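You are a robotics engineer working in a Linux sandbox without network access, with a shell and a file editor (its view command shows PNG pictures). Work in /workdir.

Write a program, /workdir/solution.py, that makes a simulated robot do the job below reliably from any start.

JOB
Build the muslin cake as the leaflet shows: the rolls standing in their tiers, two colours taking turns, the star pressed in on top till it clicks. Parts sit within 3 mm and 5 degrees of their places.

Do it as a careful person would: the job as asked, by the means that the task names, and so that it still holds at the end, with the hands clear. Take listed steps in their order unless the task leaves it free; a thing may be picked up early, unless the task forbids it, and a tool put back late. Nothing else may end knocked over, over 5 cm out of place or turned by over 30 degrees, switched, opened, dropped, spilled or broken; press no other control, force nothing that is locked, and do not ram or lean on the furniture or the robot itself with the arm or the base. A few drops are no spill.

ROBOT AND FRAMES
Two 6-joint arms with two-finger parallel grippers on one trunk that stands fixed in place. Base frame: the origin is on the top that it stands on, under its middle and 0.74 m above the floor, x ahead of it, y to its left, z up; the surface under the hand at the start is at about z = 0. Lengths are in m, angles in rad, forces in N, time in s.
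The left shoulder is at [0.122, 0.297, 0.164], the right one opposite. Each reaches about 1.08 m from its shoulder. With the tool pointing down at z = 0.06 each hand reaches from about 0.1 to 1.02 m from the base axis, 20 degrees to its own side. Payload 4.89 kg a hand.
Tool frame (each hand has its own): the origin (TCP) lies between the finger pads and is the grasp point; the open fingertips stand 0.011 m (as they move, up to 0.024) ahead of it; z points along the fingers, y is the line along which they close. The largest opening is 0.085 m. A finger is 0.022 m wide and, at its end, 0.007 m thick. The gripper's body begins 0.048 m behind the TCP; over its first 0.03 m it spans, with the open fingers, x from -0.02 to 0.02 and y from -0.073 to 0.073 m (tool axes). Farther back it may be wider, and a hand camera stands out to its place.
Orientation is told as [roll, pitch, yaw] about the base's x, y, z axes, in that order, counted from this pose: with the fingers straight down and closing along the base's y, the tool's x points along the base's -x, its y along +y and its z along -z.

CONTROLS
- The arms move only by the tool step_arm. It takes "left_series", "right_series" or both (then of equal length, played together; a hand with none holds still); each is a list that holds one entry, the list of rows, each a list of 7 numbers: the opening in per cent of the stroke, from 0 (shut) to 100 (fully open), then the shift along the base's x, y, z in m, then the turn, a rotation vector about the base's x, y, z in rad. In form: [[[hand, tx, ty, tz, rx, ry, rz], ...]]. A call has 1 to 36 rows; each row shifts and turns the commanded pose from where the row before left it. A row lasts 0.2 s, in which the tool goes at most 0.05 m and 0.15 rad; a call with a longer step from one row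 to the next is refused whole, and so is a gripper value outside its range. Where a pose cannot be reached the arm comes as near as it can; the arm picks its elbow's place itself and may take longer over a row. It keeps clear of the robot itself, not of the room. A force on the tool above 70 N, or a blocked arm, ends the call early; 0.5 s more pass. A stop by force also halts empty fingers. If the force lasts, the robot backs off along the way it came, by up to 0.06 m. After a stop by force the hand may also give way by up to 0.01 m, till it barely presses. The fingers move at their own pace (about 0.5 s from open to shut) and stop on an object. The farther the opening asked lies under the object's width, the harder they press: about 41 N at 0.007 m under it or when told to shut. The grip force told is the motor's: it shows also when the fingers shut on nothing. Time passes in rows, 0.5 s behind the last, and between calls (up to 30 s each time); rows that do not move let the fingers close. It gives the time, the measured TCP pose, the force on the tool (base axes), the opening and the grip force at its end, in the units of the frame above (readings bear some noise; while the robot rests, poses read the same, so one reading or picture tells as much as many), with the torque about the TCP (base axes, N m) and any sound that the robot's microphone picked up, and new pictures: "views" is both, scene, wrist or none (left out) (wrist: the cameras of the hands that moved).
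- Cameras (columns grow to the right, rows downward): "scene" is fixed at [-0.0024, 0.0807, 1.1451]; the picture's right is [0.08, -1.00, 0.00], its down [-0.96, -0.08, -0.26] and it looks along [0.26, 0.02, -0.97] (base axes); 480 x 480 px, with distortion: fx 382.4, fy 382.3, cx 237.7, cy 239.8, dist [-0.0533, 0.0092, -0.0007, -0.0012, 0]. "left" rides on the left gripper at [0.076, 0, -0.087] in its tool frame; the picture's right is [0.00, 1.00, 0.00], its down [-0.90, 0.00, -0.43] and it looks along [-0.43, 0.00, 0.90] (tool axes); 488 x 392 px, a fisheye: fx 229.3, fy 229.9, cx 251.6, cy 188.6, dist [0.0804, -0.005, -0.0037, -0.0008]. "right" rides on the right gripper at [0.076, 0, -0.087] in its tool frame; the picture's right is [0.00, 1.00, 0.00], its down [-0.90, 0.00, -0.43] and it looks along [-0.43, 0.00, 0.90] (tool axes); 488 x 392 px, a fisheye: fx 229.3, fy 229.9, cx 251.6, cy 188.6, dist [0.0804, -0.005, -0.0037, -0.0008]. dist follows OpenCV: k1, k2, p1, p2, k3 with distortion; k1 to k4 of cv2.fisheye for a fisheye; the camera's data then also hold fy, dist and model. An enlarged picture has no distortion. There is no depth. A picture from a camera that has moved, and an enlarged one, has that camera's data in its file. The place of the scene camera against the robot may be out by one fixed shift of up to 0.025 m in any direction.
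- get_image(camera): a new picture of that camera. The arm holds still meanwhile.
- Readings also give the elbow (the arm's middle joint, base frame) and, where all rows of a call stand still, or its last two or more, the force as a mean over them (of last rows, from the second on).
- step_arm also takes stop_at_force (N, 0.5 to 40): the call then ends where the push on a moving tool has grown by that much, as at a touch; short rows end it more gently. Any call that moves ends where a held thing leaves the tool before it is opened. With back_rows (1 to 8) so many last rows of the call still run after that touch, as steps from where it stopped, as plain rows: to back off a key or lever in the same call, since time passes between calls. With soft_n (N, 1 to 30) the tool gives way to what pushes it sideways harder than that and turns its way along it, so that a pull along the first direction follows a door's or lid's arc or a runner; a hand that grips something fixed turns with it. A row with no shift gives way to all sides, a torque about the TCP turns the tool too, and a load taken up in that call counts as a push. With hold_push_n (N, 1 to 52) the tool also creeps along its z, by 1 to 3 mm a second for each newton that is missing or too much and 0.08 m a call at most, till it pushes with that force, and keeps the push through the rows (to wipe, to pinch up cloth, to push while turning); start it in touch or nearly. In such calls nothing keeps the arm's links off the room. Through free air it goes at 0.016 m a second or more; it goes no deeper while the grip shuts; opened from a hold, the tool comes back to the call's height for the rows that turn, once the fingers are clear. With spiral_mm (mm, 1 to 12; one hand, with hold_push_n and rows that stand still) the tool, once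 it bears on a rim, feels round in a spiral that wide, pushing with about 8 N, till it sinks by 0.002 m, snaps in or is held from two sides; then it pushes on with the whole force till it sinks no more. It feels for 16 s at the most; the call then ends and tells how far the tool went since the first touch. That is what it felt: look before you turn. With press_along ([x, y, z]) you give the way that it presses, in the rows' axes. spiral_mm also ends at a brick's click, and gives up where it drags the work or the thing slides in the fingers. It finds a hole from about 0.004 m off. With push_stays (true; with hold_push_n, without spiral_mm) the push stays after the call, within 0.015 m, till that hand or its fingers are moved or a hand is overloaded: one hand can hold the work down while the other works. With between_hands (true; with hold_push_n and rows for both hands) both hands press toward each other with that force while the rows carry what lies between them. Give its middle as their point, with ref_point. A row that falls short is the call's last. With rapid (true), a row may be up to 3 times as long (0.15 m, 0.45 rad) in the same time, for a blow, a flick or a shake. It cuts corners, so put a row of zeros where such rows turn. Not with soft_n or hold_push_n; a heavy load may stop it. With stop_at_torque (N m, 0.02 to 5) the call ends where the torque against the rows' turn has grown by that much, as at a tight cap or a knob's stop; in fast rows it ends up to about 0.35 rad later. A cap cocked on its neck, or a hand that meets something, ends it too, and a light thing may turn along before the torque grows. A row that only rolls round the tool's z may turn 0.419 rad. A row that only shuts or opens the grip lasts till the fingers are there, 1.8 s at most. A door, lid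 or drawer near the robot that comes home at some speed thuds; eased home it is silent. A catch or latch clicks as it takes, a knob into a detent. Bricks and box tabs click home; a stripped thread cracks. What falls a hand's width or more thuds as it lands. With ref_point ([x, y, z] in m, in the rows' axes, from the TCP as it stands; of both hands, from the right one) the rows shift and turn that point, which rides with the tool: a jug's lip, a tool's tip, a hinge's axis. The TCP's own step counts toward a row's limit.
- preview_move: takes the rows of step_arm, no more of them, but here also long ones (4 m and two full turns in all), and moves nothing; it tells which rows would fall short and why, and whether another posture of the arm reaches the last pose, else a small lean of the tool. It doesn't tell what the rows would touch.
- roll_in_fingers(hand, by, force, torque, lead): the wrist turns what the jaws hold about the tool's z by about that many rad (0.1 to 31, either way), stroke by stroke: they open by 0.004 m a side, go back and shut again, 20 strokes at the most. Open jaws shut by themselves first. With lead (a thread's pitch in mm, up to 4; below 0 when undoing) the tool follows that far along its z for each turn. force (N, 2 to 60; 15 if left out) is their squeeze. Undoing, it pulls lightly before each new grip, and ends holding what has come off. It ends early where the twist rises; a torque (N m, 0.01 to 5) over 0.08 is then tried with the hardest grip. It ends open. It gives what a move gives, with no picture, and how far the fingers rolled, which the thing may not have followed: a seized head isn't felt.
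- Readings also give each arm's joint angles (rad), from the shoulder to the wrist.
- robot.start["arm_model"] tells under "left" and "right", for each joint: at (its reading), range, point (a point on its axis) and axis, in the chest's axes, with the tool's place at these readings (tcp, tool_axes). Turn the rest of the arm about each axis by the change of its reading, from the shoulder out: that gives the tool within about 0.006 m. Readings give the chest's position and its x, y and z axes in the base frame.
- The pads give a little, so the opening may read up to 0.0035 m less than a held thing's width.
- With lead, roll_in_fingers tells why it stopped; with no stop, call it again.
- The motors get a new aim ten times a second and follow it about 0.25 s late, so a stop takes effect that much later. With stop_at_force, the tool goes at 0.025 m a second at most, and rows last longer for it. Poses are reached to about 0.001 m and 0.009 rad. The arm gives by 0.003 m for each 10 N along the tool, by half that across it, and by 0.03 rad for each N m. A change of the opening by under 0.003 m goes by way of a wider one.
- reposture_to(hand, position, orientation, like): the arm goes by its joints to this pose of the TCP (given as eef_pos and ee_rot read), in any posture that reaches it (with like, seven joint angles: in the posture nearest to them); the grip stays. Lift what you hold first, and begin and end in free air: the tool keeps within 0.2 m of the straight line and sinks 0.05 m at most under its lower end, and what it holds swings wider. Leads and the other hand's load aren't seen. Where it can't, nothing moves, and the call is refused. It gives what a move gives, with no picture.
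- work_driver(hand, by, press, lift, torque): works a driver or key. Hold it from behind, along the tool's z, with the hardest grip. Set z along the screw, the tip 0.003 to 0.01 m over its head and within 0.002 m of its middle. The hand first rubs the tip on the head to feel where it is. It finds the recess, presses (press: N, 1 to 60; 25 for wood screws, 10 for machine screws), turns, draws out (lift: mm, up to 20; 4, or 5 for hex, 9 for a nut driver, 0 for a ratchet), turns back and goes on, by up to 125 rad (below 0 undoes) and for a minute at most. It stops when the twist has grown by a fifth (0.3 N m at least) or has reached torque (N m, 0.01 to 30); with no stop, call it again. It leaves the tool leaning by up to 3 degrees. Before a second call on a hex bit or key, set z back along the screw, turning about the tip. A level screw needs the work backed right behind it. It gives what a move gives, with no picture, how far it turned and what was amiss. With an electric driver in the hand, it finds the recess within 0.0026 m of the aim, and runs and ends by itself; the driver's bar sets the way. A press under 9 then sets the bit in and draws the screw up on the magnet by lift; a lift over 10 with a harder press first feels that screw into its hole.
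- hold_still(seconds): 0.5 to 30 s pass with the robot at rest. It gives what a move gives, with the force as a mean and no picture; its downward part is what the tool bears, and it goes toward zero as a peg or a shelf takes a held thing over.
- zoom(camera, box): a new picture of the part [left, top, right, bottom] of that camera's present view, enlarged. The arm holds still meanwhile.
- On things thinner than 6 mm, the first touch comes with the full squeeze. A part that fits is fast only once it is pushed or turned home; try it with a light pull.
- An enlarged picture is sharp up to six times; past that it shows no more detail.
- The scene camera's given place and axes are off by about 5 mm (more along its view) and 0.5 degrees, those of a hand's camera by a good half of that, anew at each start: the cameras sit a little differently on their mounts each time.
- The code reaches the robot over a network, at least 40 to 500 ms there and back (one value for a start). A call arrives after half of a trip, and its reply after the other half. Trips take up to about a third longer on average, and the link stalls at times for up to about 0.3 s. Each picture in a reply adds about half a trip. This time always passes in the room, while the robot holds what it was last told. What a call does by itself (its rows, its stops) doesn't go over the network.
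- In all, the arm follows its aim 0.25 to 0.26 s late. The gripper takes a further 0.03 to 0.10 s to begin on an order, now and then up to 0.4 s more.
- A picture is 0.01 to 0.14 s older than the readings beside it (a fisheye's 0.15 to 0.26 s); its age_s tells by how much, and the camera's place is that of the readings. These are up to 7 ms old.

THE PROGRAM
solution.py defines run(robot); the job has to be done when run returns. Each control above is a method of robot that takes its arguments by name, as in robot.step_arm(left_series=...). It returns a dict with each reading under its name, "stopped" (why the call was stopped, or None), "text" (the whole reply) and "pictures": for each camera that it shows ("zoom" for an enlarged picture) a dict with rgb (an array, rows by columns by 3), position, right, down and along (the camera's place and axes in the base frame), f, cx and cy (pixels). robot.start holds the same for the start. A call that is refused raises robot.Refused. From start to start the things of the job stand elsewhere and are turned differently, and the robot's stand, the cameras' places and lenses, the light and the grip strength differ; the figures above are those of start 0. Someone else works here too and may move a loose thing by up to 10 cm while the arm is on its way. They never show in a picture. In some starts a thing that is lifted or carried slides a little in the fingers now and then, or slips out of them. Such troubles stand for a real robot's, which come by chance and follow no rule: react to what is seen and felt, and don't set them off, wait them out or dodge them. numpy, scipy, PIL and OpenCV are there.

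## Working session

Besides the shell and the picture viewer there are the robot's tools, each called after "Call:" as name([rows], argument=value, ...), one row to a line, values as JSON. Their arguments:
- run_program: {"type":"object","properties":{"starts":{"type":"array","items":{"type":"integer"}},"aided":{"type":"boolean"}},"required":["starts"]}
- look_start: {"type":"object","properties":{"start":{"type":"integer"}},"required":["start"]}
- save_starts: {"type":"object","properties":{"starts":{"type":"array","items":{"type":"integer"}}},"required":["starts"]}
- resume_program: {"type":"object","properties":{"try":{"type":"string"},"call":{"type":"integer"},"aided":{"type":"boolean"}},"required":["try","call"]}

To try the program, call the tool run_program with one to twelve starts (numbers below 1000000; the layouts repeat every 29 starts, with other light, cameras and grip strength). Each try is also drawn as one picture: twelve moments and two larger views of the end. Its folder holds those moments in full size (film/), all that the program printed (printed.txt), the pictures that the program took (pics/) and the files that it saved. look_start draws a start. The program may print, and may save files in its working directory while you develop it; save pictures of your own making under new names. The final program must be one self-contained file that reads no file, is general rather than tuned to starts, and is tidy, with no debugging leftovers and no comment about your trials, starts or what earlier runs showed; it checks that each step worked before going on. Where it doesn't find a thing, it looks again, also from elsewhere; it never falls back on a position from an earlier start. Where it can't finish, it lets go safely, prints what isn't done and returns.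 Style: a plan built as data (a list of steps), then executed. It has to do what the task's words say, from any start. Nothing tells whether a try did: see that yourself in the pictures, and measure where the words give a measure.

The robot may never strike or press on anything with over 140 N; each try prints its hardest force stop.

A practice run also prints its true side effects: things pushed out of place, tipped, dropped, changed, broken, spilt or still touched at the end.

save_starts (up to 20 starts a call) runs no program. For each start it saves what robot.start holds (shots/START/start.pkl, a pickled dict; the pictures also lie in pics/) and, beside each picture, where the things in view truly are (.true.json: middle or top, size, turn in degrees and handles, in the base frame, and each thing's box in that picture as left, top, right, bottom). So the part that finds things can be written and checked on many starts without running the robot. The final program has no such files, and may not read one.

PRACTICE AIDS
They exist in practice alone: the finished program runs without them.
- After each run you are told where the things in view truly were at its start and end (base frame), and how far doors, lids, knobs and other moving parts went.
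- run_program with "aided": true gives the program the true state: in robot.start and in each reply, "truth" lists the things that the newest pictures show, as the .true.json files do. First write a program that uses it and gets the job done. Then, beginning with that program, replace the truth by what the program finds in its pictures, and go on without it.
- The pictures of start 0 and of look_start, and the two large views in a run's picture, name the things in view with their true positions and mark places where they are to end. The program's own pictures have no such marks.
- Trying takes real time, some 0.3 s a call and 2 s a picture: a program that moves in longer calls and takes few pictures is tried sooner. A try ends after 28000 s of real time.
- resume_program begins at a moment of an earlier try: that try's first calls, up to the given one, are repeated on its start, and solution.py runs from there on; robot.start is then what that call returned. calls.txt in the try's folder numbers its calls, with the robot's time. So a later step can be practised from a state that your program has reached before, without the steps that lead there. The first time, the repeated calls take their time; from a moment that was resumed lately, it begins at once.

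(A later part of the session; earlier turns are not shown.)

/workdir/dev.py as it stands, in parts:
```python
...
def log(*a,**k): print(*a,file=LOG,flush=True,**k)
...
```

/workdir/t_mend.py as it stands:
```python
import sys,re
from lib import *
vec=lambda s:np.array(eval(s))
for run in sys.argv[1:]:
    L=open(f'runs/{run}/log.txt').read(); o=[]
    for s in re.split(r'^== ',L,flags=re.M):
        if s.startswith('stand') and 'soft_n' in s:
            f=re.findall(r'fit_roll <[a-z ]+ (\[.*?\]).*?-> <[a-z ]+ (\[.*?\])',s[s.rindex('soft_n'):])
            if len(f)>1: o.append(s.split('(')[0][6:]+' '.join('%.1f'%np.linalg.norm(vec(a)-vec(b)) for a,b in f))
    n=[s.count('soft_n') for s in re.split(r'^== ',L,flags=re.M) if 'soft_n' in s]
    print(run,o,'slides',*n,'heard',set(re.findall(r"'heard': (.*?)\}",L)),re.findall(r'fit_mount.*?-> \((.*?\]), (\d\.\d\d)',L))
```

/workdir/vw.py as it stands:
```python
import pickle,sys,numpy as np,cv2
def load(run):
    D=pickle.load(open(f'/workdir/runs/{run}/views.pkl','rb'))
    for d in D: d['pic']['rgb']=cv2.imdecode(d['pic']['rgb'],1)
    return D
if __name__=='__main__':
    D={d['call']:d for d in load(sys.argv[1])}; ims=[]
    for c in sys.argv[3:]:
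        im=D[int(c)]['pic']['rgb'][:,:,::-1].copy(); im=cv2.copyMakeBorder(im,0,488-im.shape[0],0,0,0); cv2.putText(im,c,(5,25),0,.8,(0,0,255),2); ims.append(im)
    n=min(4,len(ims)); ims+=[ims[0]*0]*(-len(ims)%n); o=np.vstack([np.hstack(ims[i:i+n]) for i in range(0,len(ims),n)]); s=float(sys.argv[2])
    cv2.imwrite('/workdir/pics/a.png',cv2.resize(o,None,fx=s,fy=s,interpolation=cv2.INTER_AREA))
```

Call:
run_program(starts=[60,58,68,77,74,67])

```text
start 60: the program ran to its end; ended at 1108 s after 718 calls; force stops 0; side effects: none; picture: runs/026_start60/film.png
truly, at the start (base frame, m): cake board middle [0.32, -0.03, 0.059], turned -90.0 degrees; rolled muslin middle [0.293, 0.356, 0.038], turned -51.0 degrees; rolled muslin middle [0.076, 0.154, 0.038], turned -71.0 degrees; rolled muslin middle [0.34, 0.26, 0.038], turned -80.0 degrees; rolled muslin middle [0.221, 0.118, 0.038], turned -35.0 degrees; rolled muslin middle [0.256, 0.247, 0.038], turned -116.0 degrees; rolled muslin middle [0.479, -0.029, 0.038], turned 157.0 degrees; wide cake tier middle [0.443, 0.202, 0.04], turned -88.0 degrees; rolled face cloth middle [0.169, -0.048, 0.029], turned 15.0 degrees; rolled face cloth middle [0.25, -0.268, 0.029], turned 155.0 degrees; rolled face cloth middle [0.115, -0.183, 0.029], turned -43.0 degrees; rolled face cloth middle [0.31, -0.189, 0.029], turned -23.0 degrees; rolled face cloth middle [0.431, -0.242, 0.029], turned -57.0 degrees; rolled face cloth middle [0.379, -0.161, 0.029], turned -86.0 degrees; narrow cake tier middle [0.531, -0.354, 0.025], turned 4.0 degrees; rolled sock middle [0.313, -0.349, 0.022], turned 12.0 degrees
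truly, at the end (base frame, m): cake board middle [0.32, -0.03, 0.059], turned -90.0 degrees; rolled muslin middle [0.298, 0.008, 0.062], turned -55.0 degrees; rolled muslin middle [0.345, -0.069, 0.062], turned -83.0 degrees; rolled muslin middle [0.366, -0.031, 0.062], turned -38.0 degrees; rolled muslin middle [0.275, -0.031, 0.062], turned -119.0 degrees; rolled muslin middle [0.298, -0.069, 0.062], turned 154.0 degrees; wide cake tier middle [0.321, -0.03, 0.141], turned -88.0 degrees; rolled face cloth middle [0.285, -0.031, 0.134], turned 14.0 degrees; rolled face cloth middle [0.303, -0.001, 0.134], turned 154.0 degrees; rolled face cloth middle [0.337, 0.0, 0.134], turned -46.0 degrees; rolled face cloth middle [0.355, -0.029, 0.134], turned -26.0 degrees; rolled face cloth middle [0.339, -0.059, 0.134], turned -61.0 degrees; rolled face cloth middle [0.303, -0.059, 0.134], turned -88.0 degrees; narrow cake tier middle [0.321, -0.03, 0.189], turned 3.0 degrees; rolled sock middle [0.341, -0.044, 0.19], turned 18.0 degrees; rolled sock middle [0.313, -0.008, 0.19], turned 16.0 degrees
The cake is built.

start 58: the program ran to its end; ended at 1233 s after 667 calls; force stops 0; side effects: none; picture: runs/026_start58/film.png
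truly, at the start (base frame, m): cake board middle [0.186, 0.093, 0.059], turned -16.0 degrees; rolled muslin middle [0.345, 0.318, 0.038], turned -23.0 degrees; rolled muslin middle [0.343, 0.42, 0.038], turned -41.0 degrees; rolled muslin middle [0.461, 0.068, 0.038], turned -128.0 degrees; rolled muslin middle [0.37, 0.553, 0.038], turned 33.0 degrees; rolled muslin middle [0.165, 0.381, 0.038], turned 91.0 degrees; rolled muslin middle [0.345, 0.165, 0.038], turned 171.0 degrees; wide cake tier middle [0.503, 0.311, 0.04], turned -86.0 degrees; rolled face cloth middle [0.141, -0.077, 0.029], turned -113.0 degrees; rolled face cloth middle [0.249, -0.127, 0.029], turned 33.0 degrees; rolled face cloth middle [0.326, -0.187, 0.029], turned 165.0 degrees; rolled face cloth middle [0.169, -0.149, 0.029], turned 67.0 degrees; rolled face cloth middle [0.212, -0.326, 0.029], turned 123.0 degrees; rolled face cloth middle [0.351, 0.099, 0.029], turned -47.0 degrees; narrow cake tier middle [0.485, -0.043, 0.025], turned 51.0 degrees; rolled sock middle [0.351, -0.104, 0.022], turned -43.0 degrees
truly, at the end (base frame, m): cake board middle [0.186, 0.093, 0.059], turned -16.0 degrees; rolled muslin middle [0.209, 0.054, 0.062], turned -25.0 degrees; rolled muslin middle [0.231, 0.093, 0.062], turned -45.0 degrees; rolled muslin middle [0.14, 0.092, 0.062], turned -131.0 degrees; rolled muslin middle [0.164, 0.132, 0.062], turned 34.0 degrees; rolled muslin middle [0.208, 0.132, 0.062], turned 118.0 degrees; rolled muslin middle [0.163, 0.054, 0.062], turned 168.0 degrees; wide cake tier middle [0.186, 0.093, 0.141], turned -81.0 degrees; rolled face cloth middle [0.152, 0.093, 0.134], turned -116.0 degrees; rolled face cloth middle [0.219, 0.093, 0.134], turned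 31.0 degrees; rolled face cloth middle [0.203, 0.064, 0.134], turned 162.0 degrees; rolled face cloth middle [0.169, 0.122, 0.134], turned 64.0 degrees; rolled face cloth middle [0.203, 0.123, 0.134], turned 120.0 degrees; rolled face cloth middle [0.168, 0.064, 0.134], turned -50.0 degrees; narrow cake tier middle [0.186, 0.093, 0.189], turned 51.0 degrees; rolled sock middle [0.206, 0.08, 0.19], turned -38.0 degrees
The cake is built.

start 68: the program ran to its end; ended at 1123 s after 703 calls; force stops 0; side effects: none; picture: runs/026_start68/film.png
truly, at the start (base frame, m): cake board middle [0.229, 0.075, 0.059], turned -69.0 degrees; rolled muslin middle [0.173, 0.306, 0.038], turned 14.0 degrees; rolled muslin middle [0.469, 0.214, 0.038], turned 139.0 degrees; rolled muslin middle [0.445, 0.119, 0.038], turned 108.0 degrees; rolled muslin middle [0.341, 0.302, 0.038], turned 178.0 degrees; rolled muslin middle [0.637, 0.332, 0.038], turned 38.0 degrees; rolled muslin middle [0.167, 0.382, 0.038], turned 102.0 degrees; wide cake tier middle [0.466, 0.323, 0.04], turned -91.0 degrees; rolled face cloth middle [0.424, -0.132, 0.029], turned 9.0 degrees; rolled face cloth middle [0.293, -0.23, 0.029], turned 72.0 degrees; rolled face cloth middle [0.357, -0.348, 0.029], turned 117.0 degrees; rolled face cloth middle [0.26, -0.133, 0.029], turned -107.0 degrees; rolled face cloth middle [0.511, -0.165, 0.029], turned -163.0 degrees; rolled face cloth middle [0.23, -0.24, 0.029], turned -3.0 degrees; narrow cake tier middle [0.474, -0.015, 0.025], turned 137.0 degrees; rolled sock middle [0.261, -0.293, 0.022], turned -132.0 degrees
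truly, at the end (base frame, m): cake board middle [0.229, 0.075, 0.059], turned -69.0 degrees; rolled muslin middle [0.251, 0.037, 0.062], turned 101.0 degrees; rolled muslin middle [0.273, 0.076, 0.062], turned 136.0 degrees; rolled muslin middle [0.184, 0.075, 0.062], turned 106.0 degrees; rolled muslin middle [0.205, 0.037, 0.062], turned 176.0 degrees; rolled muslin middle [0.207, 0.114, 0.062], turned 131.0 degrees; wide cake tier middle [0.228, 0.076, 0.141], turned -91.0 degrees; rolled face cloth middle [0.193, 0.077, 0.134], turned 7.0 degrees; rolled face cloth middle [0.262, 0.075, 0.134], turned 69.0 degrees; rolled face cloth middle [0.245, 0.105, 0.134], turned 144.0 degrees; rolled face cloth middle [0.212, 0.046, 0.134], turned -109.0 degrees; rolled face cloth middle [0.246, 0.046, 0.134], turned -166.0 degrees; rolled face cloth middle [0.213, 0.106, 0.134], turned -4.0 degrees; narrow cake tier middle [0.229, 0.076, 0.189], turned 138.0 degrees; rolled sock middle [0.222, 0.053, 0.19], turned -123.0 degrees; rolled sock middle [0.249, 0.089, 0.19], turned 177.0 degrees
The cake is built.

start 77: the program ran to its end; ended at 1224 s after 657 calls; force stops 0; side effects: none; picture: runs/026_start77/film.png
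truly, at the start (base frame, m): cake board middle [0.32, 0.104, 0.059], turned -90.0 degrees; rolled muslin middle [0.384, 0.469, 0.038], turned -98.0 degrees; rolled muslin middle [0.202, 0.405, 0.038], turned -120.0 degrees; rolled muslin middle [0.259, 0.259, 0.038], turned 160.0 degrees; rolled muslin middle [0.235, 0.44, 0.038], turned 55.0 degrees; rolled muslin middle [0.539, 0.529, 0.038], turned -3.0 degrees; wide cake tier middle [0.444, 0.325, 0.04], turned -108.0 degrees; rolled face cloth middle [0.156, -0.03, 0.029], turned -63.0 degrees; rolled face cloth middle [0.349, -0.235, 0.029], turned 135.0 degrees; rolled face cloth middle [0.369, -0.328, 0.029], turned -106.0 degrees; rolled face cloth middle [0.335, -0.077, 0.029], turned -16.0 degrees; rolled face cloth middle [0.247, -0.07, 0.029], turned 49.0 degrees; rolled face cloth middle [0.578, -0.226, 0.029], turned 25.0 degrees; narrow cake tier middle [0.434, -0.065, 0.025], turned -104.0 degrees; rolled sock middle [0.589, -0.292, 0.022], turned -52.0 degrees; rolled sock middle [0.122, -0.132, 0.022], turned 40.0 degrees
truly, at the end (base frame, m): cake board middle [0.32, 0.104, 0.059], turned -90.0 degrees; rolled muslin middle [0.276, 0.103, 0.062], turned 38.0 degrees; rolled muslin middle [0.365, 0.104, 0.062], turned -7.0 degrees; wide cake tier middle [0.32, 0.104, 0.141], turned -108.0 degrees; rolled face cloth middle [0.338, 0.075, 0.134], turned -51.0 degrees; rolled face cloth middle [0.354, 0.105, 0.134], turned 132.0 degrees; rolled face cloth middle [0.337, 0.133, 0.134], turned -109.0 degrees; rolled face cloth middle [0.304, 0.075, 0.134], turned -18.0 degrees; rolled face cloth middle [0.286, 0.104, 0.134], turned 40.0 degrees; rolled face cloth middle [0.303, 0.134, 0.134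], turned 23.0 degrees; narrow cake tier middle [0.32, 0.104, 0.189], turned -104.0 degrees; rolled sock middle [0.313, 0.127, 0.19], turned -38.0 degrees; rolled sock middle [0.339, 0.09, 0.19], turned 46.0 degrees; rolled sock middle [0.34, 0.118, 0.19], turned -132.0 degrees; rolled sock middle [0.296, 0.104, 0.19], turned -111.0 degrees; rolled sock middle [0.312, 0.082, 0.19], turned 3.0 degrees
stand sock 5 (pink) in the narrow tier: the pink sock slipped out of the fingers
The cake is built.

start 74: the program ran to its end; ended at 1368 s after 822 calls; force stops 0; side effects: none; picture: runs/026_start74/film.png
truly, at the start (base frame, m): cake board middle [0.176, -0.19, 0.059], turned -155.0 degrees; rolled muslin middle [0.267, 0.129, 0.038], turned 73.0 degrees; rolled muslin middle [0.265, 0.316, 0.038], turned -43.0 degrees; rolled muslin middle [0.091, 0.001, 0.038], turned 31.0 degrees; rolled muslin middle [0.386, 0.313, 0.038], turned 159.0 degrees; rolled muslin middle [0.292, 0.014, 0.038], turned -56.0 degrees; rolled muslin middle [0.379, 0.12, 0.038], turned 106.0 degrees; wide cake tier middle [0.566, 0.194, 0.04], turned 158.0 degrees; rolled face cloth middle [0.206, -0.397, 0.029], turned 83.0 degrees; rolled face cloth middle [0.524, -0.506, 0.029], turned 93.0 degrees; rolled face cloth middle [0.379, -0.098, 0.029], turned -23.0 degrees; rolled face cloth middle [0.393, -0.325, 0.029], turned -37.0 degrees; rolled face cloth middle [0.389, -0.569, 0.029], turned 150.0 degrees; rolled face cloth middle [0.33, -0.363, 0.029], turned 153.0 degrees; narrow cake tier middle [0.483, -0.165, 0.025], turned -74.0 degrees; rolled sock middle [0.479, -0.287, 0.022], turned 179.0 degrees
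truly, at the end (base frame, m): cake board middle [0.176, -0.19, 0.059], turned -155.0 degrees; rolled muslin middle [0.184, -0.235, 0.062], turned 80.0 degrees; rolled muslin middle [0.168, -0.146, 0.062], turned -32.0 degrees; rolled muslin middle [0.21, -0.161, 0.062], turned 39.0 degrees; rolled muslin middle [0.217, -0.206, 0.062], turned 166.0 degrees; rolled muslin middle [0.134, -0.175, 0.062], turned -49.0 degrees; rolled muslin middle [0.142, -0.22, 0.062], turned 98.0 degrees; wide cake tier middle [0.175, -0.19, 0.141], turned 158.0 degrees; rolled face cloth middle [0.181, -0.224, 0.134], turned -166.0 degrees; rolled face cloth middle [0.15, -0.212, 0.134], turned 84.0 degrees; rolled face cloth middle [0.201, -0.167, 0.134], turned 47.0 degrees; rolled face cloth middle [0.208, -0.202, 0.134], turned -29.0 degrees; rolled face cloth middle [0.143, -0.179, 0.134], turned 142.0 degrees; rolled face cloth middle [0.169, -0.157, 0.134], turned 161.0 degrees; narrow cake tier middle [0.176, -0.19, 0.189], turned -74.0 degrees; rolled sock middle [0.176, -0.167, 0.19], turned 144.0 degrees
stand face cloth 3 (yellow) in the wide tier: the yellow face cloth is not where it was
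The cake is built.

start 67: the program ran to its end; ended at 1389 s after 716 calls; force stops 0; side effects: none; picture: runs/026_start67/film.png
truly, at the start (base frame, m): cake board middle [0.327, 0.387, 0.059], turned -95.0 degrees; rolled muslin middle [0.172, 0.321, 0.038], turned -92.0 degrees; rolled muslin middle [0.332, 0.559, 0.038], turned 124.0 degrees; rolled muslin middle [0.603, 0.706, 0.038], turned 85.0 degrees; rolled muslin middle [0.302, 0.693, 0.038], turned -179.0 degrees; rolled muslin middle [0.173, 0.579, 0.038], turned 155.0 degrees; rolled muslin middle [0.09, 0.659, 0.038], turned -149.0 degrees; wide cake tier middle [0.458, 0.611, 0.04], turned -86.0 degrees; rolled face cloth middle [0.479, 0.437, 0.029], turned 51.0 degrees; rolled face cloth middle [0.44, 0.055, 0.029], turned 180.0 degrees; rolled face cloth middle [0.486, 0.245, 0.029], turned 179.0 degrees; rolled face cloth middle [0.496, -0.002, 0.029], turned 113.0 degrees; rolled face cloth middle [0.113, -0.047, 0.029], turned 43.0 degrees; rolled face cloth middle [0.279, 0.042, 0.029], turned 139.0 degrees; narrow cake tier middle [0.291, 0.172, 0.025], turned 138.0 degrees; rolled sock middle [0.426, -0.091, 0.022], turned -154.0 degrees
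truly, at the end (base frame, m): cake board middle [0.327, 0.387, 0.059], turned -95.0 degrees; rolled muslin middle [0.362, 0.358, 0.062], turned -90.0 degrees; rolled muslin middle [0.369, 0.402, 0.062], turned 126.0 degrees; rolled muslin middle [0.284, 0.372, 0.062], turned 158.0 degrees; rolled muslin middle [0.319, 0.343, 0.062], turned -148.0 degrees; wide cake tier middle [0.326, 0.387, 0.141], turned -85.0 degrees; rolled face cloth middle [0.295, 0.375, 0.134], turned 54.0 degrees; rolled face cloth middle [0.32, 0.354, 0.134], turned -176.0 degrees; rolled face cloth middle [0.353, 0.365, 0.134], turned -179.0 degrees; rolled face cloth middle [0.3, 0.408, 0.134], turned 118.0 degrees; rolled face cloth middle [0.332, 0.421, 0.134], turned 150.0 degrees; rolled face cloth middle [0.359, 0.398, 0.134], turned 141.0 degrees; narrow cake tier middle [0.327, 0.387, 0.189], turned 138.0 degrees; rolled sock middle [0.312, 0.406, 0.19], turned -146.0 degrees; rolled sock middle [0.339, 0.407, 0.19], turned 173.0 degrees; rolled sock middle [0.328, 0.362, 0.19], turned -117.0 degrees
The cake is built.
```

```bash
cd /workdir; R=$(cd runs; ls -d 026_*); python3 t_ring2.py $R | awk '{print $1,$2,$NF}' | paste - - - ; python3 t_mend.py $R | cut -c1-250; grep -c leant runs/026_*/log.txt; ls runs/026_start60/film; cat mont.py
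```

```text
026_start58 muslin 0.9	026_start58 cloth 1.1	026_start58 sock 1.3
026_start60 muslin 1.4	026_start60 cloth 1.4	026_start60 sock 1.0
026_start67 muslin 0.8	026_start67 cloth 1.1	026_start67 sock 1.0
026_start68 muslin 1.6	026_start68 cloth 1.2	026_start68 sock 1.1
026_start74 muslin 1.3	026_start74 cloth 1.0	026_start74 sock 1.2
026_start77 muslin 1.0	026_start77 cloth 0.9	026_start77 sock 1.1
026_start58 ['face cloth 4 2.0 1.3'] slides 2 2 2 2 2 2 1 2 2 2 2 2 2 1 2 2 2 2 2 2 heard {"'snap'"} [('[1.8, 0.4, 5.4, 0.8, 0.9, 2.3]', '0.29'), ('[-0.9, -1.3, 1.5, 0.4, 0.3, 3.2]', '0.43')]
026_start60 ['face cloth 1 1.8 2.1'] slides 3 2 2 2 2 2 1 2 2 2 2 2 2 1 2 2 2 2 2 1 heard {"'snap'"} [('[-1.3, 1.4, 1.1, -3.6, 0.2, 3.1]', '0.53'), ('[-1.1, 0.1, 0.7, -0.4, 1.9, 2.1]', '0.52')]
026_start67 [] slides 2 2 2 2 2 3 1 2 2 2 2 2 2 2 2 3 2 2 2 2 heard {"'snap'"} [('[0.0, -0.8, -0.1, 2.6, 1.7, 4.2]', '0.33'), ('[0.1, 2.1, 2.0, 0.3, 3.4, 1.6]', '0.88')]
026_start68 [] slides 2 2 2 2 2 2 1 2 2 2 2 2 2 1 2 2 2 2 2 2 heard {"'snap'"} [('[1.5, -1.1, 3.2, 0.0, -3.4, 2.9]', '0.32'), ('[0.1, 2.9, -4.5, 2.4, 1.3, 3.1]', '0.38')]
026_start74 [] slides 2 2 2 2 2 2 1 2 2 2 2 2 2 1 2 2 2 2 2 2 heard {"'snap'"} [('[-0.0, -2.0, -7.7, -0.2, 3.6, -5.0]', '0.44'), ('[-1.2, 0.1, 1.6, 0.2, 0.1, -2.5]', '0.55')]
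026_start77 [] slides 2 2 2 2 2 2 1 2 2 2 2 2 2 2 2 2 2 2 2 2 heard {"'snap'"} [('[-2.2, 2.3, 1.5, 1.6, -0.2, 3.4]', '0.33'), ('[1.5, 0.6, -3.2, 5.3, -0.8, 5.3]', '0.50')]
runs/026_start58/log.txt:0
runs/026_start60/log.txt:0
runs/026_start67/log.txt:0
runs/026_start68/log.txt:0
runs/026_start74/log.txt:0
runs/026_start77/log.txt:0
00_0s.png
01_42s.png
02_73s.png
03_117s.png
04_185s.png
05_284s.png
06_353s.png
07_487s.png
08_667s.png
09_867s.png
10_964s.png
11_1108s.png
import sys
from PIL import Image
def mont(files,out,cols=2,scale=1.0):
    ims=[Image.open(f).convert('RGB') for f in files]
    ims=[i.resize((int(i.width*scale),int(i.height*scale)),Image.LANCZOS) if scale!=1 else i for i in ims]
    w=max(i.width for i in ims);h=max(i.height for i in ims)
    rows=(len(ims)+cols-1)//cols
    M=Image.new('RGB',(w*cols,h*rows))
    for k,i in enumerate(ims): M.paste(i,((k%cols)*w,(k//cols)*h))
    M.save(out)
if __name__=='__main__':
    mont(sys.argv[4:],sys.argv[1],int(sys.argv[2]),float(sys.argv[3]))
```

```bash
cd /workdir; cat > ends.py <<'E'
# last hand-camera zoom and last film frame of each run
import sys,glob
from PIL import Image
R=sys.argv[1:]; W=300; M=Image.new('RGB',(W*len(R),2*W))
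for k,r in enumerate(R):
    M.paste(Image.open(sorted(glob.glob(f'runs/{r}/film/*.png'))[-1]).convert('RGB').resize((W,W),Image.LANCZOS),(k*W,0))
    P=sorted(glob.glob(f'runs/{r}/pics/*.png'),key=lambda f:int(f.split('/')[-1].split('_')[0]))
    M.paste(Image.open(P[-3]).convert('RGB').resize((W,W),Image.LANCZOS),(k*W,W))
M.save('pics/a.png')
E
python3 ends.py $(cd runs; ls -d 026_*)
```

```text
(no output)
```

View /workdir/pics/a.png

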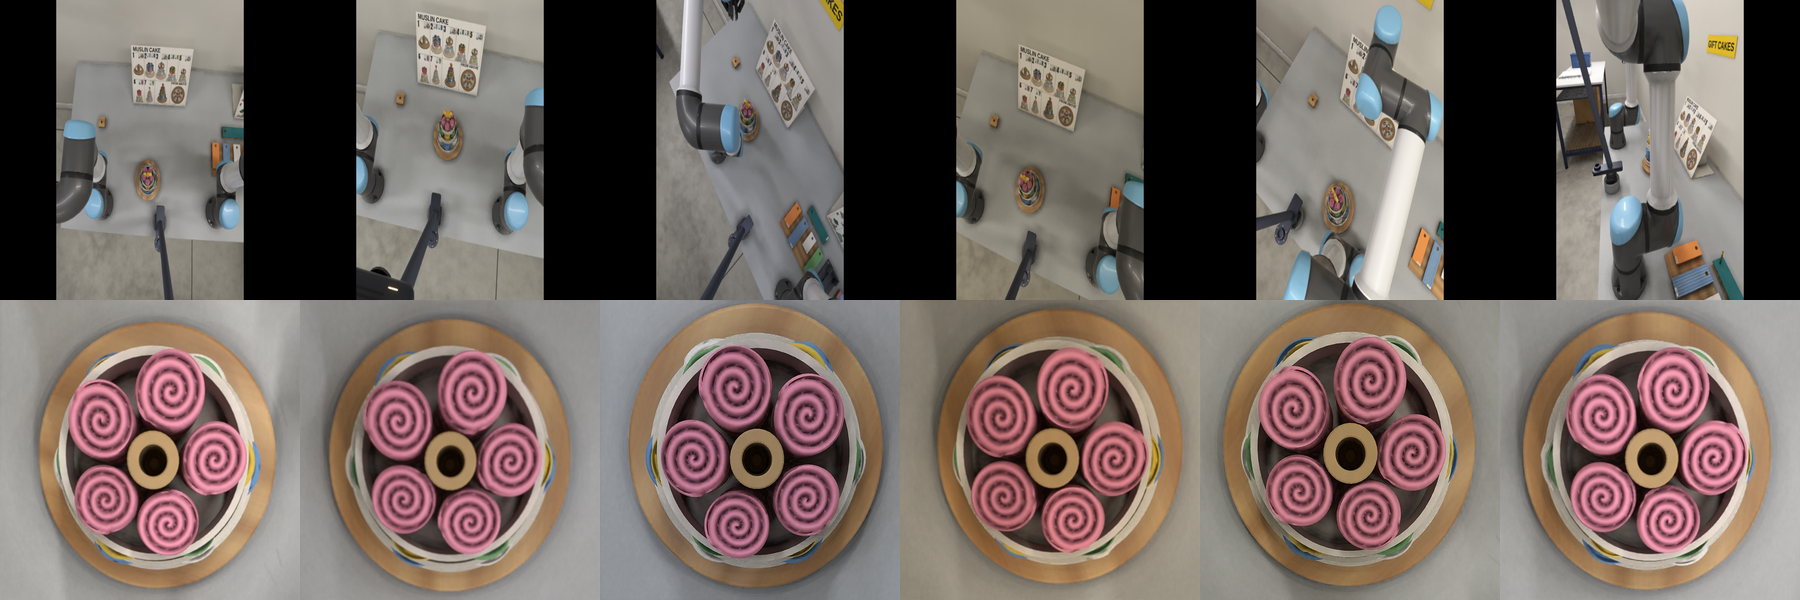

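Call:
run_program(starts=[69,73,75,76,61,59])

```text
start 69: the program ran to its end; ended at 1167 s after 656 calls; force stops 0; side effects: none; picture: runs/027_start69/film.png
truly, at the start (base frame, m): cake board middle [0.32, 0.02, 0.059], turned -90.0 degrees; rolled muslin middle [0.465, -0.02, 0.038], turned 162.0 degrees; rolled muslin middle [0.107, 0.044, 0.038], turned 96.0 degrees; rolled muslin middle [0.535, 0.332, 0.038], turned -66.0 degrees; rolled muslin middle [0.243, 0.174, 0.038], turned -110.0 degrees; rolled muslin middle [0.356, 0.388, 0.038], turned 75.0 degrees; rolled muslin middle [0.468, 0.15, 0.038], turned -117.0 degrees; wide cake tier middle [0.36, 0.223, 0.04], turned 85.0 degrees; rolled face cloth middle [0.086, -0.133, 0.029], turned 54.0 degrees; rolled face cloth middle [0.215, -0.158, 0.029], turned 88.0 degrees; rolled face cloth middle [0.325, -0.324, 0.029], turned -27.0 degrees; rolled face cloth middle [0.18, -0.018, 0.029], turned 69.0 degrees; rolled face cloth middle [0.088, -0.237, 0.029], turned -173.0 degrees; rolled face cloth middle [0.269, -0.222, 0.029], turned -10.0 degrees; narrow cake tier middle [0.464, -0.138, 0.025], turned -89.0 degrees; rolled sock middle [0.404, -0.261, 0.022], turned 166.0 degrees
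truly, at the end (base frame, m): cake board middle [0.32, 0.02, 0.059], turned -90.0 degrees; rolled muslin middle [0.275, 0.019, 0.062], turned 159.0 degrees; rolled muslin middle [0.298, 0.058, 0.062], turned 154.0 degrees; rolled muslin middle [0.343, 0.058, 0.062], turned -69.0 degrees; rolled muslin middle [0.297, -0.019, 0.062], turned -113.0 degrees; rolled muslin middle [0.366, 0.02, 0.062], turned -120.0 degrees; wide cake tier middle [0.32, 0.019, 0.141], turned 86.0 degrees; rolled face cloth middle [0.286, 0.019, 0.134], turned 51.0 degrees; rolled face cloth middle [0.354, 0.019, 0.134], turned 84.0 degrees; rolled face cloth middle [0.337, -0.01, 0.134], turned -30.0 degrees; rolled face cloth middle [0.304, -0.01, 0.134], turned 66.0 degrees; rolled face cloth middle [0.338, 0.048, 0.134], turned 146.0 degrees; rolled face cloth middle [0.303, 0.049, 0.134], turned 5.0 degrees; narrow cake tier middle [0.32, 0.019, 0.189], turned -89.0 degrees; rolled sock middle [0.314, -0.004, 0.19], turned 175.0 degrees; rolled sock middle [0.296, 0.019, 0.19], turned -5.0 degrees
stand face cloth 5 (yellow) in the wide tier: the yellow face cloth slipped out of the fingers
The cake is built.

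start 73: the program ran to its end; ended at 1138 s after 690 calls; force stops 0; side effects: none; picture: runs/027_start73/film.png
truly, at the start (base frame, m): cake board middle [0.32, -0.03, 0.059], turned -90.0 degrees; rolled muslin middle [0.32, 0.36, 0.038], turned 132.0 degrees; rolled muslin middle [0.431, 0.156, 0.038], turned 149.0 degrees; rolled muslin middle [0.272, 0.274, 0.038], turned -143.0 degrees; rolled muslin middle [0.063, 0.211, 0.038], turned 33.0 degrees; rolled muslin middle [0.215, 0.17, 0.038], turned 137.0 degrees; rolled muslin middle [0.528, 0.404, 0.038], turned 179.0 degrees; wide cake tier middle [0.586, 0.258, 0.04], turned 2.0 degrees; rolled face cloth middle [0.123, -0.24, 0.029], turned 136.0 degrees; rolled face cloth middle [0.234, -0.363, 0.029], turned -99.0 degrees; rolled face cloth middle [0.392, -0.316, 0.029], turned 121.0 degrees; rolled face cloth middle [0.279, -0.166, 0.029], turned 18.0 degrees; rolled face cloth middle [0.176, -0.371, 0.029], turned 121.0 degrees; rolled face cloth middle [0.447, -0.245, 0.029], turned -175.0 degrees; narrow cake tier middle [0.485, -0.125, 0.025], turned -95.0 degrees; rolled sock middle [0.137, -0.155, 0.022], turned 9.0 degrees
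truly, at the end (base frame, m): cake board middle [0.32, -0.03, 0.059], turned -90.0 degrees; rolled muslin middle [0.298, -0.07, 0.062], turned 146.0 degrees; rolled muslin middle [0.344, -0.07, 0.062], turned -146.0 degrees; rolled muslin middle [0.365, -0.03, 0.062], turned -30.0 degrees; rolled muslin middle [0.275, -0.031, 0.062], turned 135.0 degrees; rolled muslin middle [0.298, 0.008, 0.062], turned 177.0 degrees; wide cake tier middle [0.321, -0.03, 0.141], turned 2.0 degrees; rolled face cloth middle [0.286, -0.03, 0.134], turned 118.0 degrees; rolled face cloth middle [0.304, -0.001, 0.134], turned -116.0 degrees; rolled face cloth middle [0.338, -0.06, 0.134], turned 117.0 degrees; rolled face cloth middle [0.304, -0.059, 0.134], turned 60.0 degrees; rolled face cloth middle [0.355, -0.03, 0.134], turned -178.0 degrees; narrow cake tier middle [0.321, -0.03, 0.189], turned -95.0 degrees; rolled sock middle [0.298, -0.029, 0.19], turned 5.0 degrees; rolled sock middle [0.314, -0.007, 0.19], turned -175.0 degrees; rolled sock middle [0.34, -0.015, 0.19], turned 163.0 degrees
The cake is built.

start 75: the program ran to its end; ended at 1196 s after 701 calls; force stops 0; side effects: none; picture: runs/027_start75/film.png
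truly, at the start (base frame, m): cake board middle [0.32, -0.03, 0.059], turned -90.0 degrees; rolled muslin middle [0.213, 0.245, 0.038], turned 46.0 degrees; rolled muslin middle [0.131, 0.009, 0.038], turned 168.0 degrees; rolled muslin middle [0.534, 0.379, 0.038], turned 180.0 degrees; rolled muslin middle [0.352, 0.423, 0.038], turned 108.0 degrees; rolled muslin middle [0.181, 0.372, 0.038], turned 151.0 degrees; rolled muslin middle [0.5, 0.012, 0.038], turned -37.0 degrees; wide cake tier middle [0.448, 0.193, 0.04], turned -103.0 degrees; rolled face cloth middle [0.123, -0.121, 0.029], turned 116.0 degrees; rolled face cloth middle [0.216, -0.194, 0.029], turned 57.0 degrees; rolled face cloth middle [0.042, -0.251, 0.029], turned 32.0 degrees; rolled face cloth middle [0.514, -0.157, 0.029], turned -161.0 degrees; rolled face cloth middle [0.219, -0.425, 0.029], turned -104.0 degrees; rolled face cloth middle [0.284, -0.477, 0.029], turned -22.0 degrees; narrow cake tier middle [0.381, -0.355, 0.025], turned -167.0 degrees; rolled sock middle [0.252, -0.37, 0.022], turned -165.0 degrees
truly, at the end (base frame, m): cake board middle [0.32, -0.03, 0.059], turned -90.0 degrees; rolled muslin middle [0.274, -0.031, 0.062], turned 42.0 degrees; rolled muslin middle [0.365, -0.031, 0.062], turned 150.0 degrees; rolled muslin middle [0.297, 0.009, 0.062], turned 109.0 degrees; rolled muslin middle [0.298, -0.07, 0.062], turned -40.0 degrees; wide cake tier middle [0.32, -0.03, 0.141], turned -102.0 degrees; rolled face cloth middle [0.285, -0.03, 0.134], turned 114.0 degrees; rolled face cloth middle [0.303, -0.06, 0.134], turned 56.0 degrees; rolled face cloth middle [0.338, -0.059, 0.134], turned 30.0 degrees; rolled face cloth middle [0.354, -0.03, 0.134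], turned -163.0 degrees; rolled face cloth middle [0.338, -0.001, 0.134], turned -48.0 degrees; rolled face cloth middle [0.302, 0.0, 0.134], turned -4.0 degrees; narrow cake tier middle [0.32, -0.03, 0.189], turned -167.0 degrees; rolled sock middle [0.313, -0.008, 0.19], turned -150.0 degrees; rolled sock middle [0.313, -0.053, 0.19], turned -150.0 degrees; rolled sock middle [0.34, -0.044, 0.19], turned -14.0 degrees
The cake is built.

start 76: the program ran to its end; ended at 1245 s after 702 calls; force stops 0; side effects: none; picture: runs/027_start76/film.png
truly, at the start (base frame, m): cake board middle [0.318, 0.607, 0.059], turned -88.0 degrees; rolled muslin middle [0.249, 0.848, 0.038], turned 65.0 degrees; rolled muslin middle [0.507, 0.985, 0.038], turned 180.0 degrees; rolled muslin middle [0.325, 0.821, 0.038], turned 86.0 degrees; rolled muslin middle [0.202, 0.965, 0.038], turned 56.0 degrees; rolled muslin middle [0.321, 0.755, 0.038], turned -1.0 degrees; rolled muslin middle [0.163, 0.674, 0.038], turned 152.0 degrees; wide cake tier middle [0.489, 0.777, 0.04], turned -90.0 degrees; rolled face cloth middle [0.26, 0.268, 0.029], turned -48.0 degrees; rolled face cloth middle [0.357, 0.301, 0.029], turned -28.0 degrees; rolled face cloth middle [0.274, 0.106, 0.029], turned -73.0 degrees; rolled face cloth middle [0.123, 0.23, 0.029], turned 148.0 degrees; rolled face cloth middle [0.267, 0.17, 0.029], turned 27.0 degrees; rolled face cloth middle [0.497, 0.672, 0.029], turned -20.0 degrees; narrow cake tier middle [0.464, 0.428, 0.025], turned 78.0 degrees; rolled sock middle [0.183, 0.549, 0.022], turned 161.0 degrees
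truly, at the end (base frame, m): cake board middle [0.318, 0.607, 0.059], turned -88.0 degrees; rolled muslin middle [0.339, 0.646, 0.062], turned 60.0 degrees; rolled muslin middle [0.295, 0.645, 0.062], turned 177.0 degrees; rolled muslin middle [0.362, 0.607, 0.062], turned 52.0 degrees; rolled muslin middle [0.273, 0.607, 0.062], turned -18.0 degrees; wide cake tier middle [0.318, 0.607, 0.141], turned -90.0 degrees; rolled face cloth middle [0.284, 0.606, 0.134], turned -50.0 degrees; rolled face cloth middle [0.351, 0.608, 0.134], turned -31.0 degrees; rolled face cloth middle [0.334, 0.637, 0.134], turned -77.0 degrees; rolled face cloth middle [0.301, 0.637, 0.134], turned 153.0 degrees; rolled face cloth middle [0.335, 0.578, 0.134], turned 40.0 degrees; narrow cake tier middle [0.317, 0.607, 0.189], turned 79.0 degrees; rolled sock middle [0.309, 0.629, 0.19], turned -168.0 degrees; rolled sock middle [0.31, 0.584, 0.19], turned 63.0 degrees; rolled sock middle [0.336, 0.594, 0.19], turned 143.0 degrees; rolled sock middle [0.336, 0.621, 0.19], turned 177.0 degrees
The cake is built.

start 61: the program ran to its end; ended at 1123 s after 712 calls; force stops 0; side effects: none; picture: runs/027_start61/film.png
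truly, at the start (base frame, m): cake board middle [0.32, 0.07, 0.059], turned -90.0 degrees; rolled muslin middle [0.279, 0.523, 0.038], turned -73.0 degrees; rolled muslin middle [0.285, 0.294, 0.038], turned -43.0 degrees; rolled muslin middle [0.161, 0.163, 0.038], turned -178.0 degrees; rolled muslin middle [0.309, 0.43, 0.038], turned 55.0 degrees; rolled muslin middle [0.482, 0.198, 0.038], turned -34.0 degrees; rolled muslin middle [0.204, 0.367, 0.038], turned -174.0 degrees; wide cake tier middle [0.414, 0.313, 0.04], turned 178.0 degrees; rolled face cloth middle [0.349, 0.218, 0.029], turned 94.0 degrees; rolled face cloth middle [0.31, -0.14, 0.029], turned -18.0 degrees; rolled face cloth middle [0.386, -0.245, 0.029], turned -154.0 degrees; rolled face cloth middle [0.515, 0.08, 0.029], turned -116.0 degrees; rolled face cloth middle [0.481, -0.069, 0.029], turned 51.0 degrees; rolled face cloth middle [0.22, -0.078, 0.029], turned 56.0 degrees; narrow cake tier middle [0.191, -0.25, 0.025], turned -116.0 degrees; rolled sock middle [0.405, -0.317, 0.022], turned 35.0 degrees
truly, at the end (base frame, m): cake board middle [0.322, 0.07, 0.059], turned -90.0 degrees; rolled muslin middle [0.345, 0.108, 0.062], turned -77.0 degrees; rolled muslin middle [0.3, 0.031, 0.062], turned -46.0 degrees; rolled muslin middle [0.277, 0.069, 0.062], turned 178.0 degrees; rolled muslin middle [0.367, 0.069, 0.062], turned 51.0 degrees; rolled muslin middle [0.344, 0.031, 0.062], turned -37.0 degrees; rolled muslin middle [0.301, 0.109, 0.062], turned -144.0 degrees; wide cake tier middle [0.323, 0.071, 0.141], turned 177.0 degrees; rolled face cloth middle [0.289, 0.07, 0.134], turned 91.0 degrees; rolled face cloth middle [0.306, 0.1, 0.134], turned -3.0 degrees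; rolled face cloth middle [0.34, 0.1, 0.134], turned -157.0 degrees; rolled face cloth middle [0.357, 0.069, 0.134], turned -119.0 degrees; rolled face cloth middle [0.339, 0.041, 0.134], turned 48.0 degrees; rolled face cloth middle [0.306, 0.041, 0.134], turned 54.0 degrees; narrow cake tier middle [0.323, 0.071, 0.189], turned -117.0 degrees; rolled sock middle [0.343, 0.056, 0.19], turned 41.0 degrees
put the wide tier on the peg: the fingers did not close on the wide tier
The cake is built.

start 59: the program ran to its end; ended at 1098 s after 724 calls; force stops 0; side effects: none; picture: runs/027_start59/film.png
truly, at the start (base frame, m): cake board middle [0.408, 0.482, 0.059], turned 177.0 degrees; rolled muslin middle [0.323, 0.671, 0.038], turned -68.0 degrees; rolled muslin middle [0.249, 0.636, 0.038], turned 76.0 degrees; rolled muslin middle [0.058, 0.599, 0.038], turned -120.0 degrees; rolled muslin middle [0.348, 0.777, 0.038], turned -74.0 degrees; rolled muslin middle [0.355, 0.916, 0.038], turned -20.0 degrees; rolled muslin middle [0.079, 0.814, 0.038], turned -106.0 degrees; wide cake tier middle [0.45, 0.723, 0.04], turned -91.0 degrees; rolled face cloth middle [0.344, 0.06, 0.029], turned 83.0 degrees; rolled face cloth middle [0.252, 0.152, 0.029], turned -59.0 degrees; rolled face cloth middle [0.157, 0.289, 0.029], turned 135.0 degrees; rolled face cloth middle [0.257, 0.515, 0.029], turned -15.0 degrees; rolled face cloth middle [0.148, 0.172, 0.029], turned 10.0 degrees; rolled face cloth middle [0.519, 0.142, 0.029], turned -142.0 degrees; narrow cake tier middle [0.432, 0.282, 0.025], turned -94.0 degrees; rolled sock middle [0.267, 0.007, 0.022], turned 162.0 degrees
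truly, at the end (base frame, m): cake board middle [0.367, 0.436, 0.059], turned 177.0 degrees; rolled muslin middle [0.322, 0.436, 0.062], turned -90.0 degrees; rolled muslin middle [0.344, 0.396, 0.062], turned 73.0 degrees; rolled muslin middle [0.39, 0.474, 0.062], turned -123.0 degrees; rolled muslin middle [0.412, 0.436, 0.062], turned -77.0 degrees; rolled muslin middle [0.39, 0.396, 0.062], turned -22.0 degrees; rolled muslin middle [0.344, 0.475, 0.062], turned -106.0 degrees; wide cake tier middle [0.367, 0.437, 0.141], turned -91.0 degrees; rolled face cloth middle [0.402, 0.437, 0.134], turned -62.0 degrees; rolled face cloth middle [0.35, 0.407, 0.134], turned -17.0 degrees; rolled face cloth middle [0.334, 0.436, 0.134], turned 7.0 degrees; rolled face cloth middle [0.351, 0.466, 0.134], turned -139.0 degrees; narrow cake tier middle [0.368, 0.437, 0.189], turned -94.0 degrees; rolled sock middle [0.388, 0.451, 0.19], turned 164.0 degrees; rolled sock middle [0.361, 0.461, 0.19], turned -77.0 degrees; rolled sock middle [0.36, 0.415, 0.19], turned -24.0 degrees
stand muslin 1 (blue) in the board: the cake is not where it was
The cake is built.
```

```bash
cd /workdir; cat > chk.sh <<'E'
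R=$(cd runs; ls -d $1_*); python3 t_ring2.py $R | awk '{printf "%s %s %s%s",($2=="muslin"?$1:""),$2,$NF,($2=="sock"?"\n":" ")}'; python3 t_mend.py $R | cut -c1-130; grep -l "leant\|thud" runs/$1_*/log.txt
E
sh chk.sh 027; awk '/== stand muslin 1/,/== stand muslin 2/' runs/027_start59/log.txt | grep -v "pic \|None" | cut -c1-165 | sed -n '9,26p'
```

```text
027_start59 muslin 1.2  cloth 0.7  sock 0.8
027_start61 muslin 1.1  cloth 1.4  sock 0.6
027_start69 muslin 1.2  cloth 0.9  sock 0.9
027_start73 muslin 1.1  cloth 0.9  sock 1.2
027_start75 muslin 1.1  cloth 1.1  sock 1.2
027_start76 muslin 1.2  cloth 1.1  sock 1.0
027_start59 ['sock 2 1.8 0.8'] slides 2 2 2 2 2 2 1 2 2 2 2 2 2 1 2 2 2 2 2 4 heard {"'snap'"} [('[1.3, -0.2, 2.1, 0.7, 3.3, 4.4]'
027_start61 [] slides 3 2 2 2 2 2 1 2 2 2 2 2 2 1 2 2 2 2 2 2 heard {"'snap'"} [('[1.5, 3.1, 0.6, 2.6, -1.4, -2.6]', '0.47'), ('[-
027_start69 [] slides 2 2 2 2 2 2 1 2 2 2 2 2 2 1 2 2 2 2 2 2 heard {"'snap'", "'thud'"} [('[-1.2, 1.3, 1.1, -0.2, 0.1, 0.4]', '0.
027_start73 [] slides 2 2 2 2 2 2 1 2 2 2 2 2 2 1 2 2 2 2 2 3 heard {"'snap'"} [('[-1.7, 0.1, 1.0, -2.7, 1.2, -3.3]', '0.42'), ('[
027_start75 [] slides 2 2 2 2 2 2 1 2 2 2 2 2 2 1 2 2 2 2 2 2 heard {"'snap'"} [('[1.2, -3.6, 2.0, -3.1, 5.6, -0.9]', '0.41'), ('[
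027_start76 ['muslin 5 1.6 1.2', 'sock 4 2.0 1.1'] slides 2 2 2 2 2 2 1 2 2 2 2 2 2 1 2 2 2 2 2 2 heard {"'snap'"} [('[-2.1, 0.7, 
runs/027_start69/log.txt
    mv 182 l 3 P([321.0, 669.1, 84.6],0.79,0.00) err [-0.6, -0.1, -0.3] [-2, -2, -1] F [0.0, -0.4, -0.1] w 44.0 G28   
    mv 183 l 5 P([319.9, 668.8, 141.2],0.79,0.00) err [-0.4, -1.1, 0.8] [-2, -2, -1] F [0.0, -0.7, -0.9] w 44.0 G27   
    mv 185 l 11 P([464.4, 511.8, 226.7],0.48,0.00) err [-1.1, -1.7, 0.6] [-3, 1, -3] F [-0.6, 0.1, 0.1] w 44.0 G27   
!! SETBACK ('the cake is not where it was', array([0.4075, 0.4825, 0.    ]))
    mv 187 l 14 P([464.4, 511.8, 286.7],0.48,0.00) err [-0.3, 0.1, 0.2] [-3, 1, -1] F [0.0, 0.6, -0.2] w 44.0 G27 stop_at_force   
    mv 189 l 7 P([463.8, 515.0, 341.9],0.52,0.30) err [-0.0, -0.6, -0.0] [1, -2, -6] F [0.2, 0.0, 0.5] w 44.0 G27   
  fit_tray <board [377.5, 452.5, 0.0] ax[0.0, 0.0] s1.41> -> <board [367.0, 436.0, 0.0] ax[0.0, 0.0] s0.99> 0.1s 
    mv 192 l 5 P([443.0, 503.0, 259.3],0.52,0.20) err [1.6, 0.4, -1.1] [-3, 1, -5] F [-0.3, 0.8, -0.8] w 44.0 G27   
    mv 195 l 21 P([444.9, 482.5, 259.8],3.14,-0.10) err [-0.7, -1.6, -0.8] [0, 5, -4] F [0.0, -0.6, -0.6] w 44.0 G27   
    mv 198 l 36 P([407.5, 519.9, 259.8],-1.57,-0.10) err [-0.1, -1.3, -0.0] [-3, -2, -5] F [-0.6, -0.4, -0.4] w 44.0 G27   
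    mv 201 l 9 P([355.6, 392.5, 241.1],4.19,0.45) err [-0.2, -2.2, -1.0] [0, -4, 1] F [-0.1, -0.7, 0.5] w 44.0 G27   
    mv 204 l 22 P([423.9, 465.3, 226.7],6.76,0.00) err [-0.6, -1.9, -0.5] [-4, 3, -8] F [0.1, -0.4, -1.0] w 44.0 G27   
  fit_tray <board [367.0, 436.0, 0.0] ax[0.0, 0.0] s1.41> -> <board [367.2, 436.7, 0.0] ax[0.0, 0.0] s1.00> 0.1s 
  fit_roll <blue muslin [426.5, 464.9, 153.5] ax[0.2, 0.2] s0.72> -> <blue muslin [425.4, 464.9, 153.5] ax[0.2, 0.2] s0.78> 0.0s 
  fit_roll <blue muslin [426.5, 464.8, 148.5] ax[0.2, 0.2] s0.72> -> <blue muslin [429.6, 467.0, 148.5] ax[0.2, 0.2] s0.75> 0.0s 
  fit_roll <blue muslin [426.5, 464.9, 153.3] ax[0.2, 0.2] s0.72> -> <blue muslin [425.6, 465.0, 153.3] ax[0.2, 0.2] s0.78> 0.0s 
  fit_shifted_roll <blue muslin [426.5, 464.9, 153.5] ax[0.2, 0.2] s0.72> -> <blue muslin [425.6, 465.0, 153.3] ax[0.2, 0.2] s0.78> 0.1s 
    mv 207 l 8 P([319.4, 434.6, 206.9],0.48,0.00) err [-0.6, -2.0, 0.2] [-4, 0, 0] F [0.0, -0.1, 0.1] w 44.0 G27   
```

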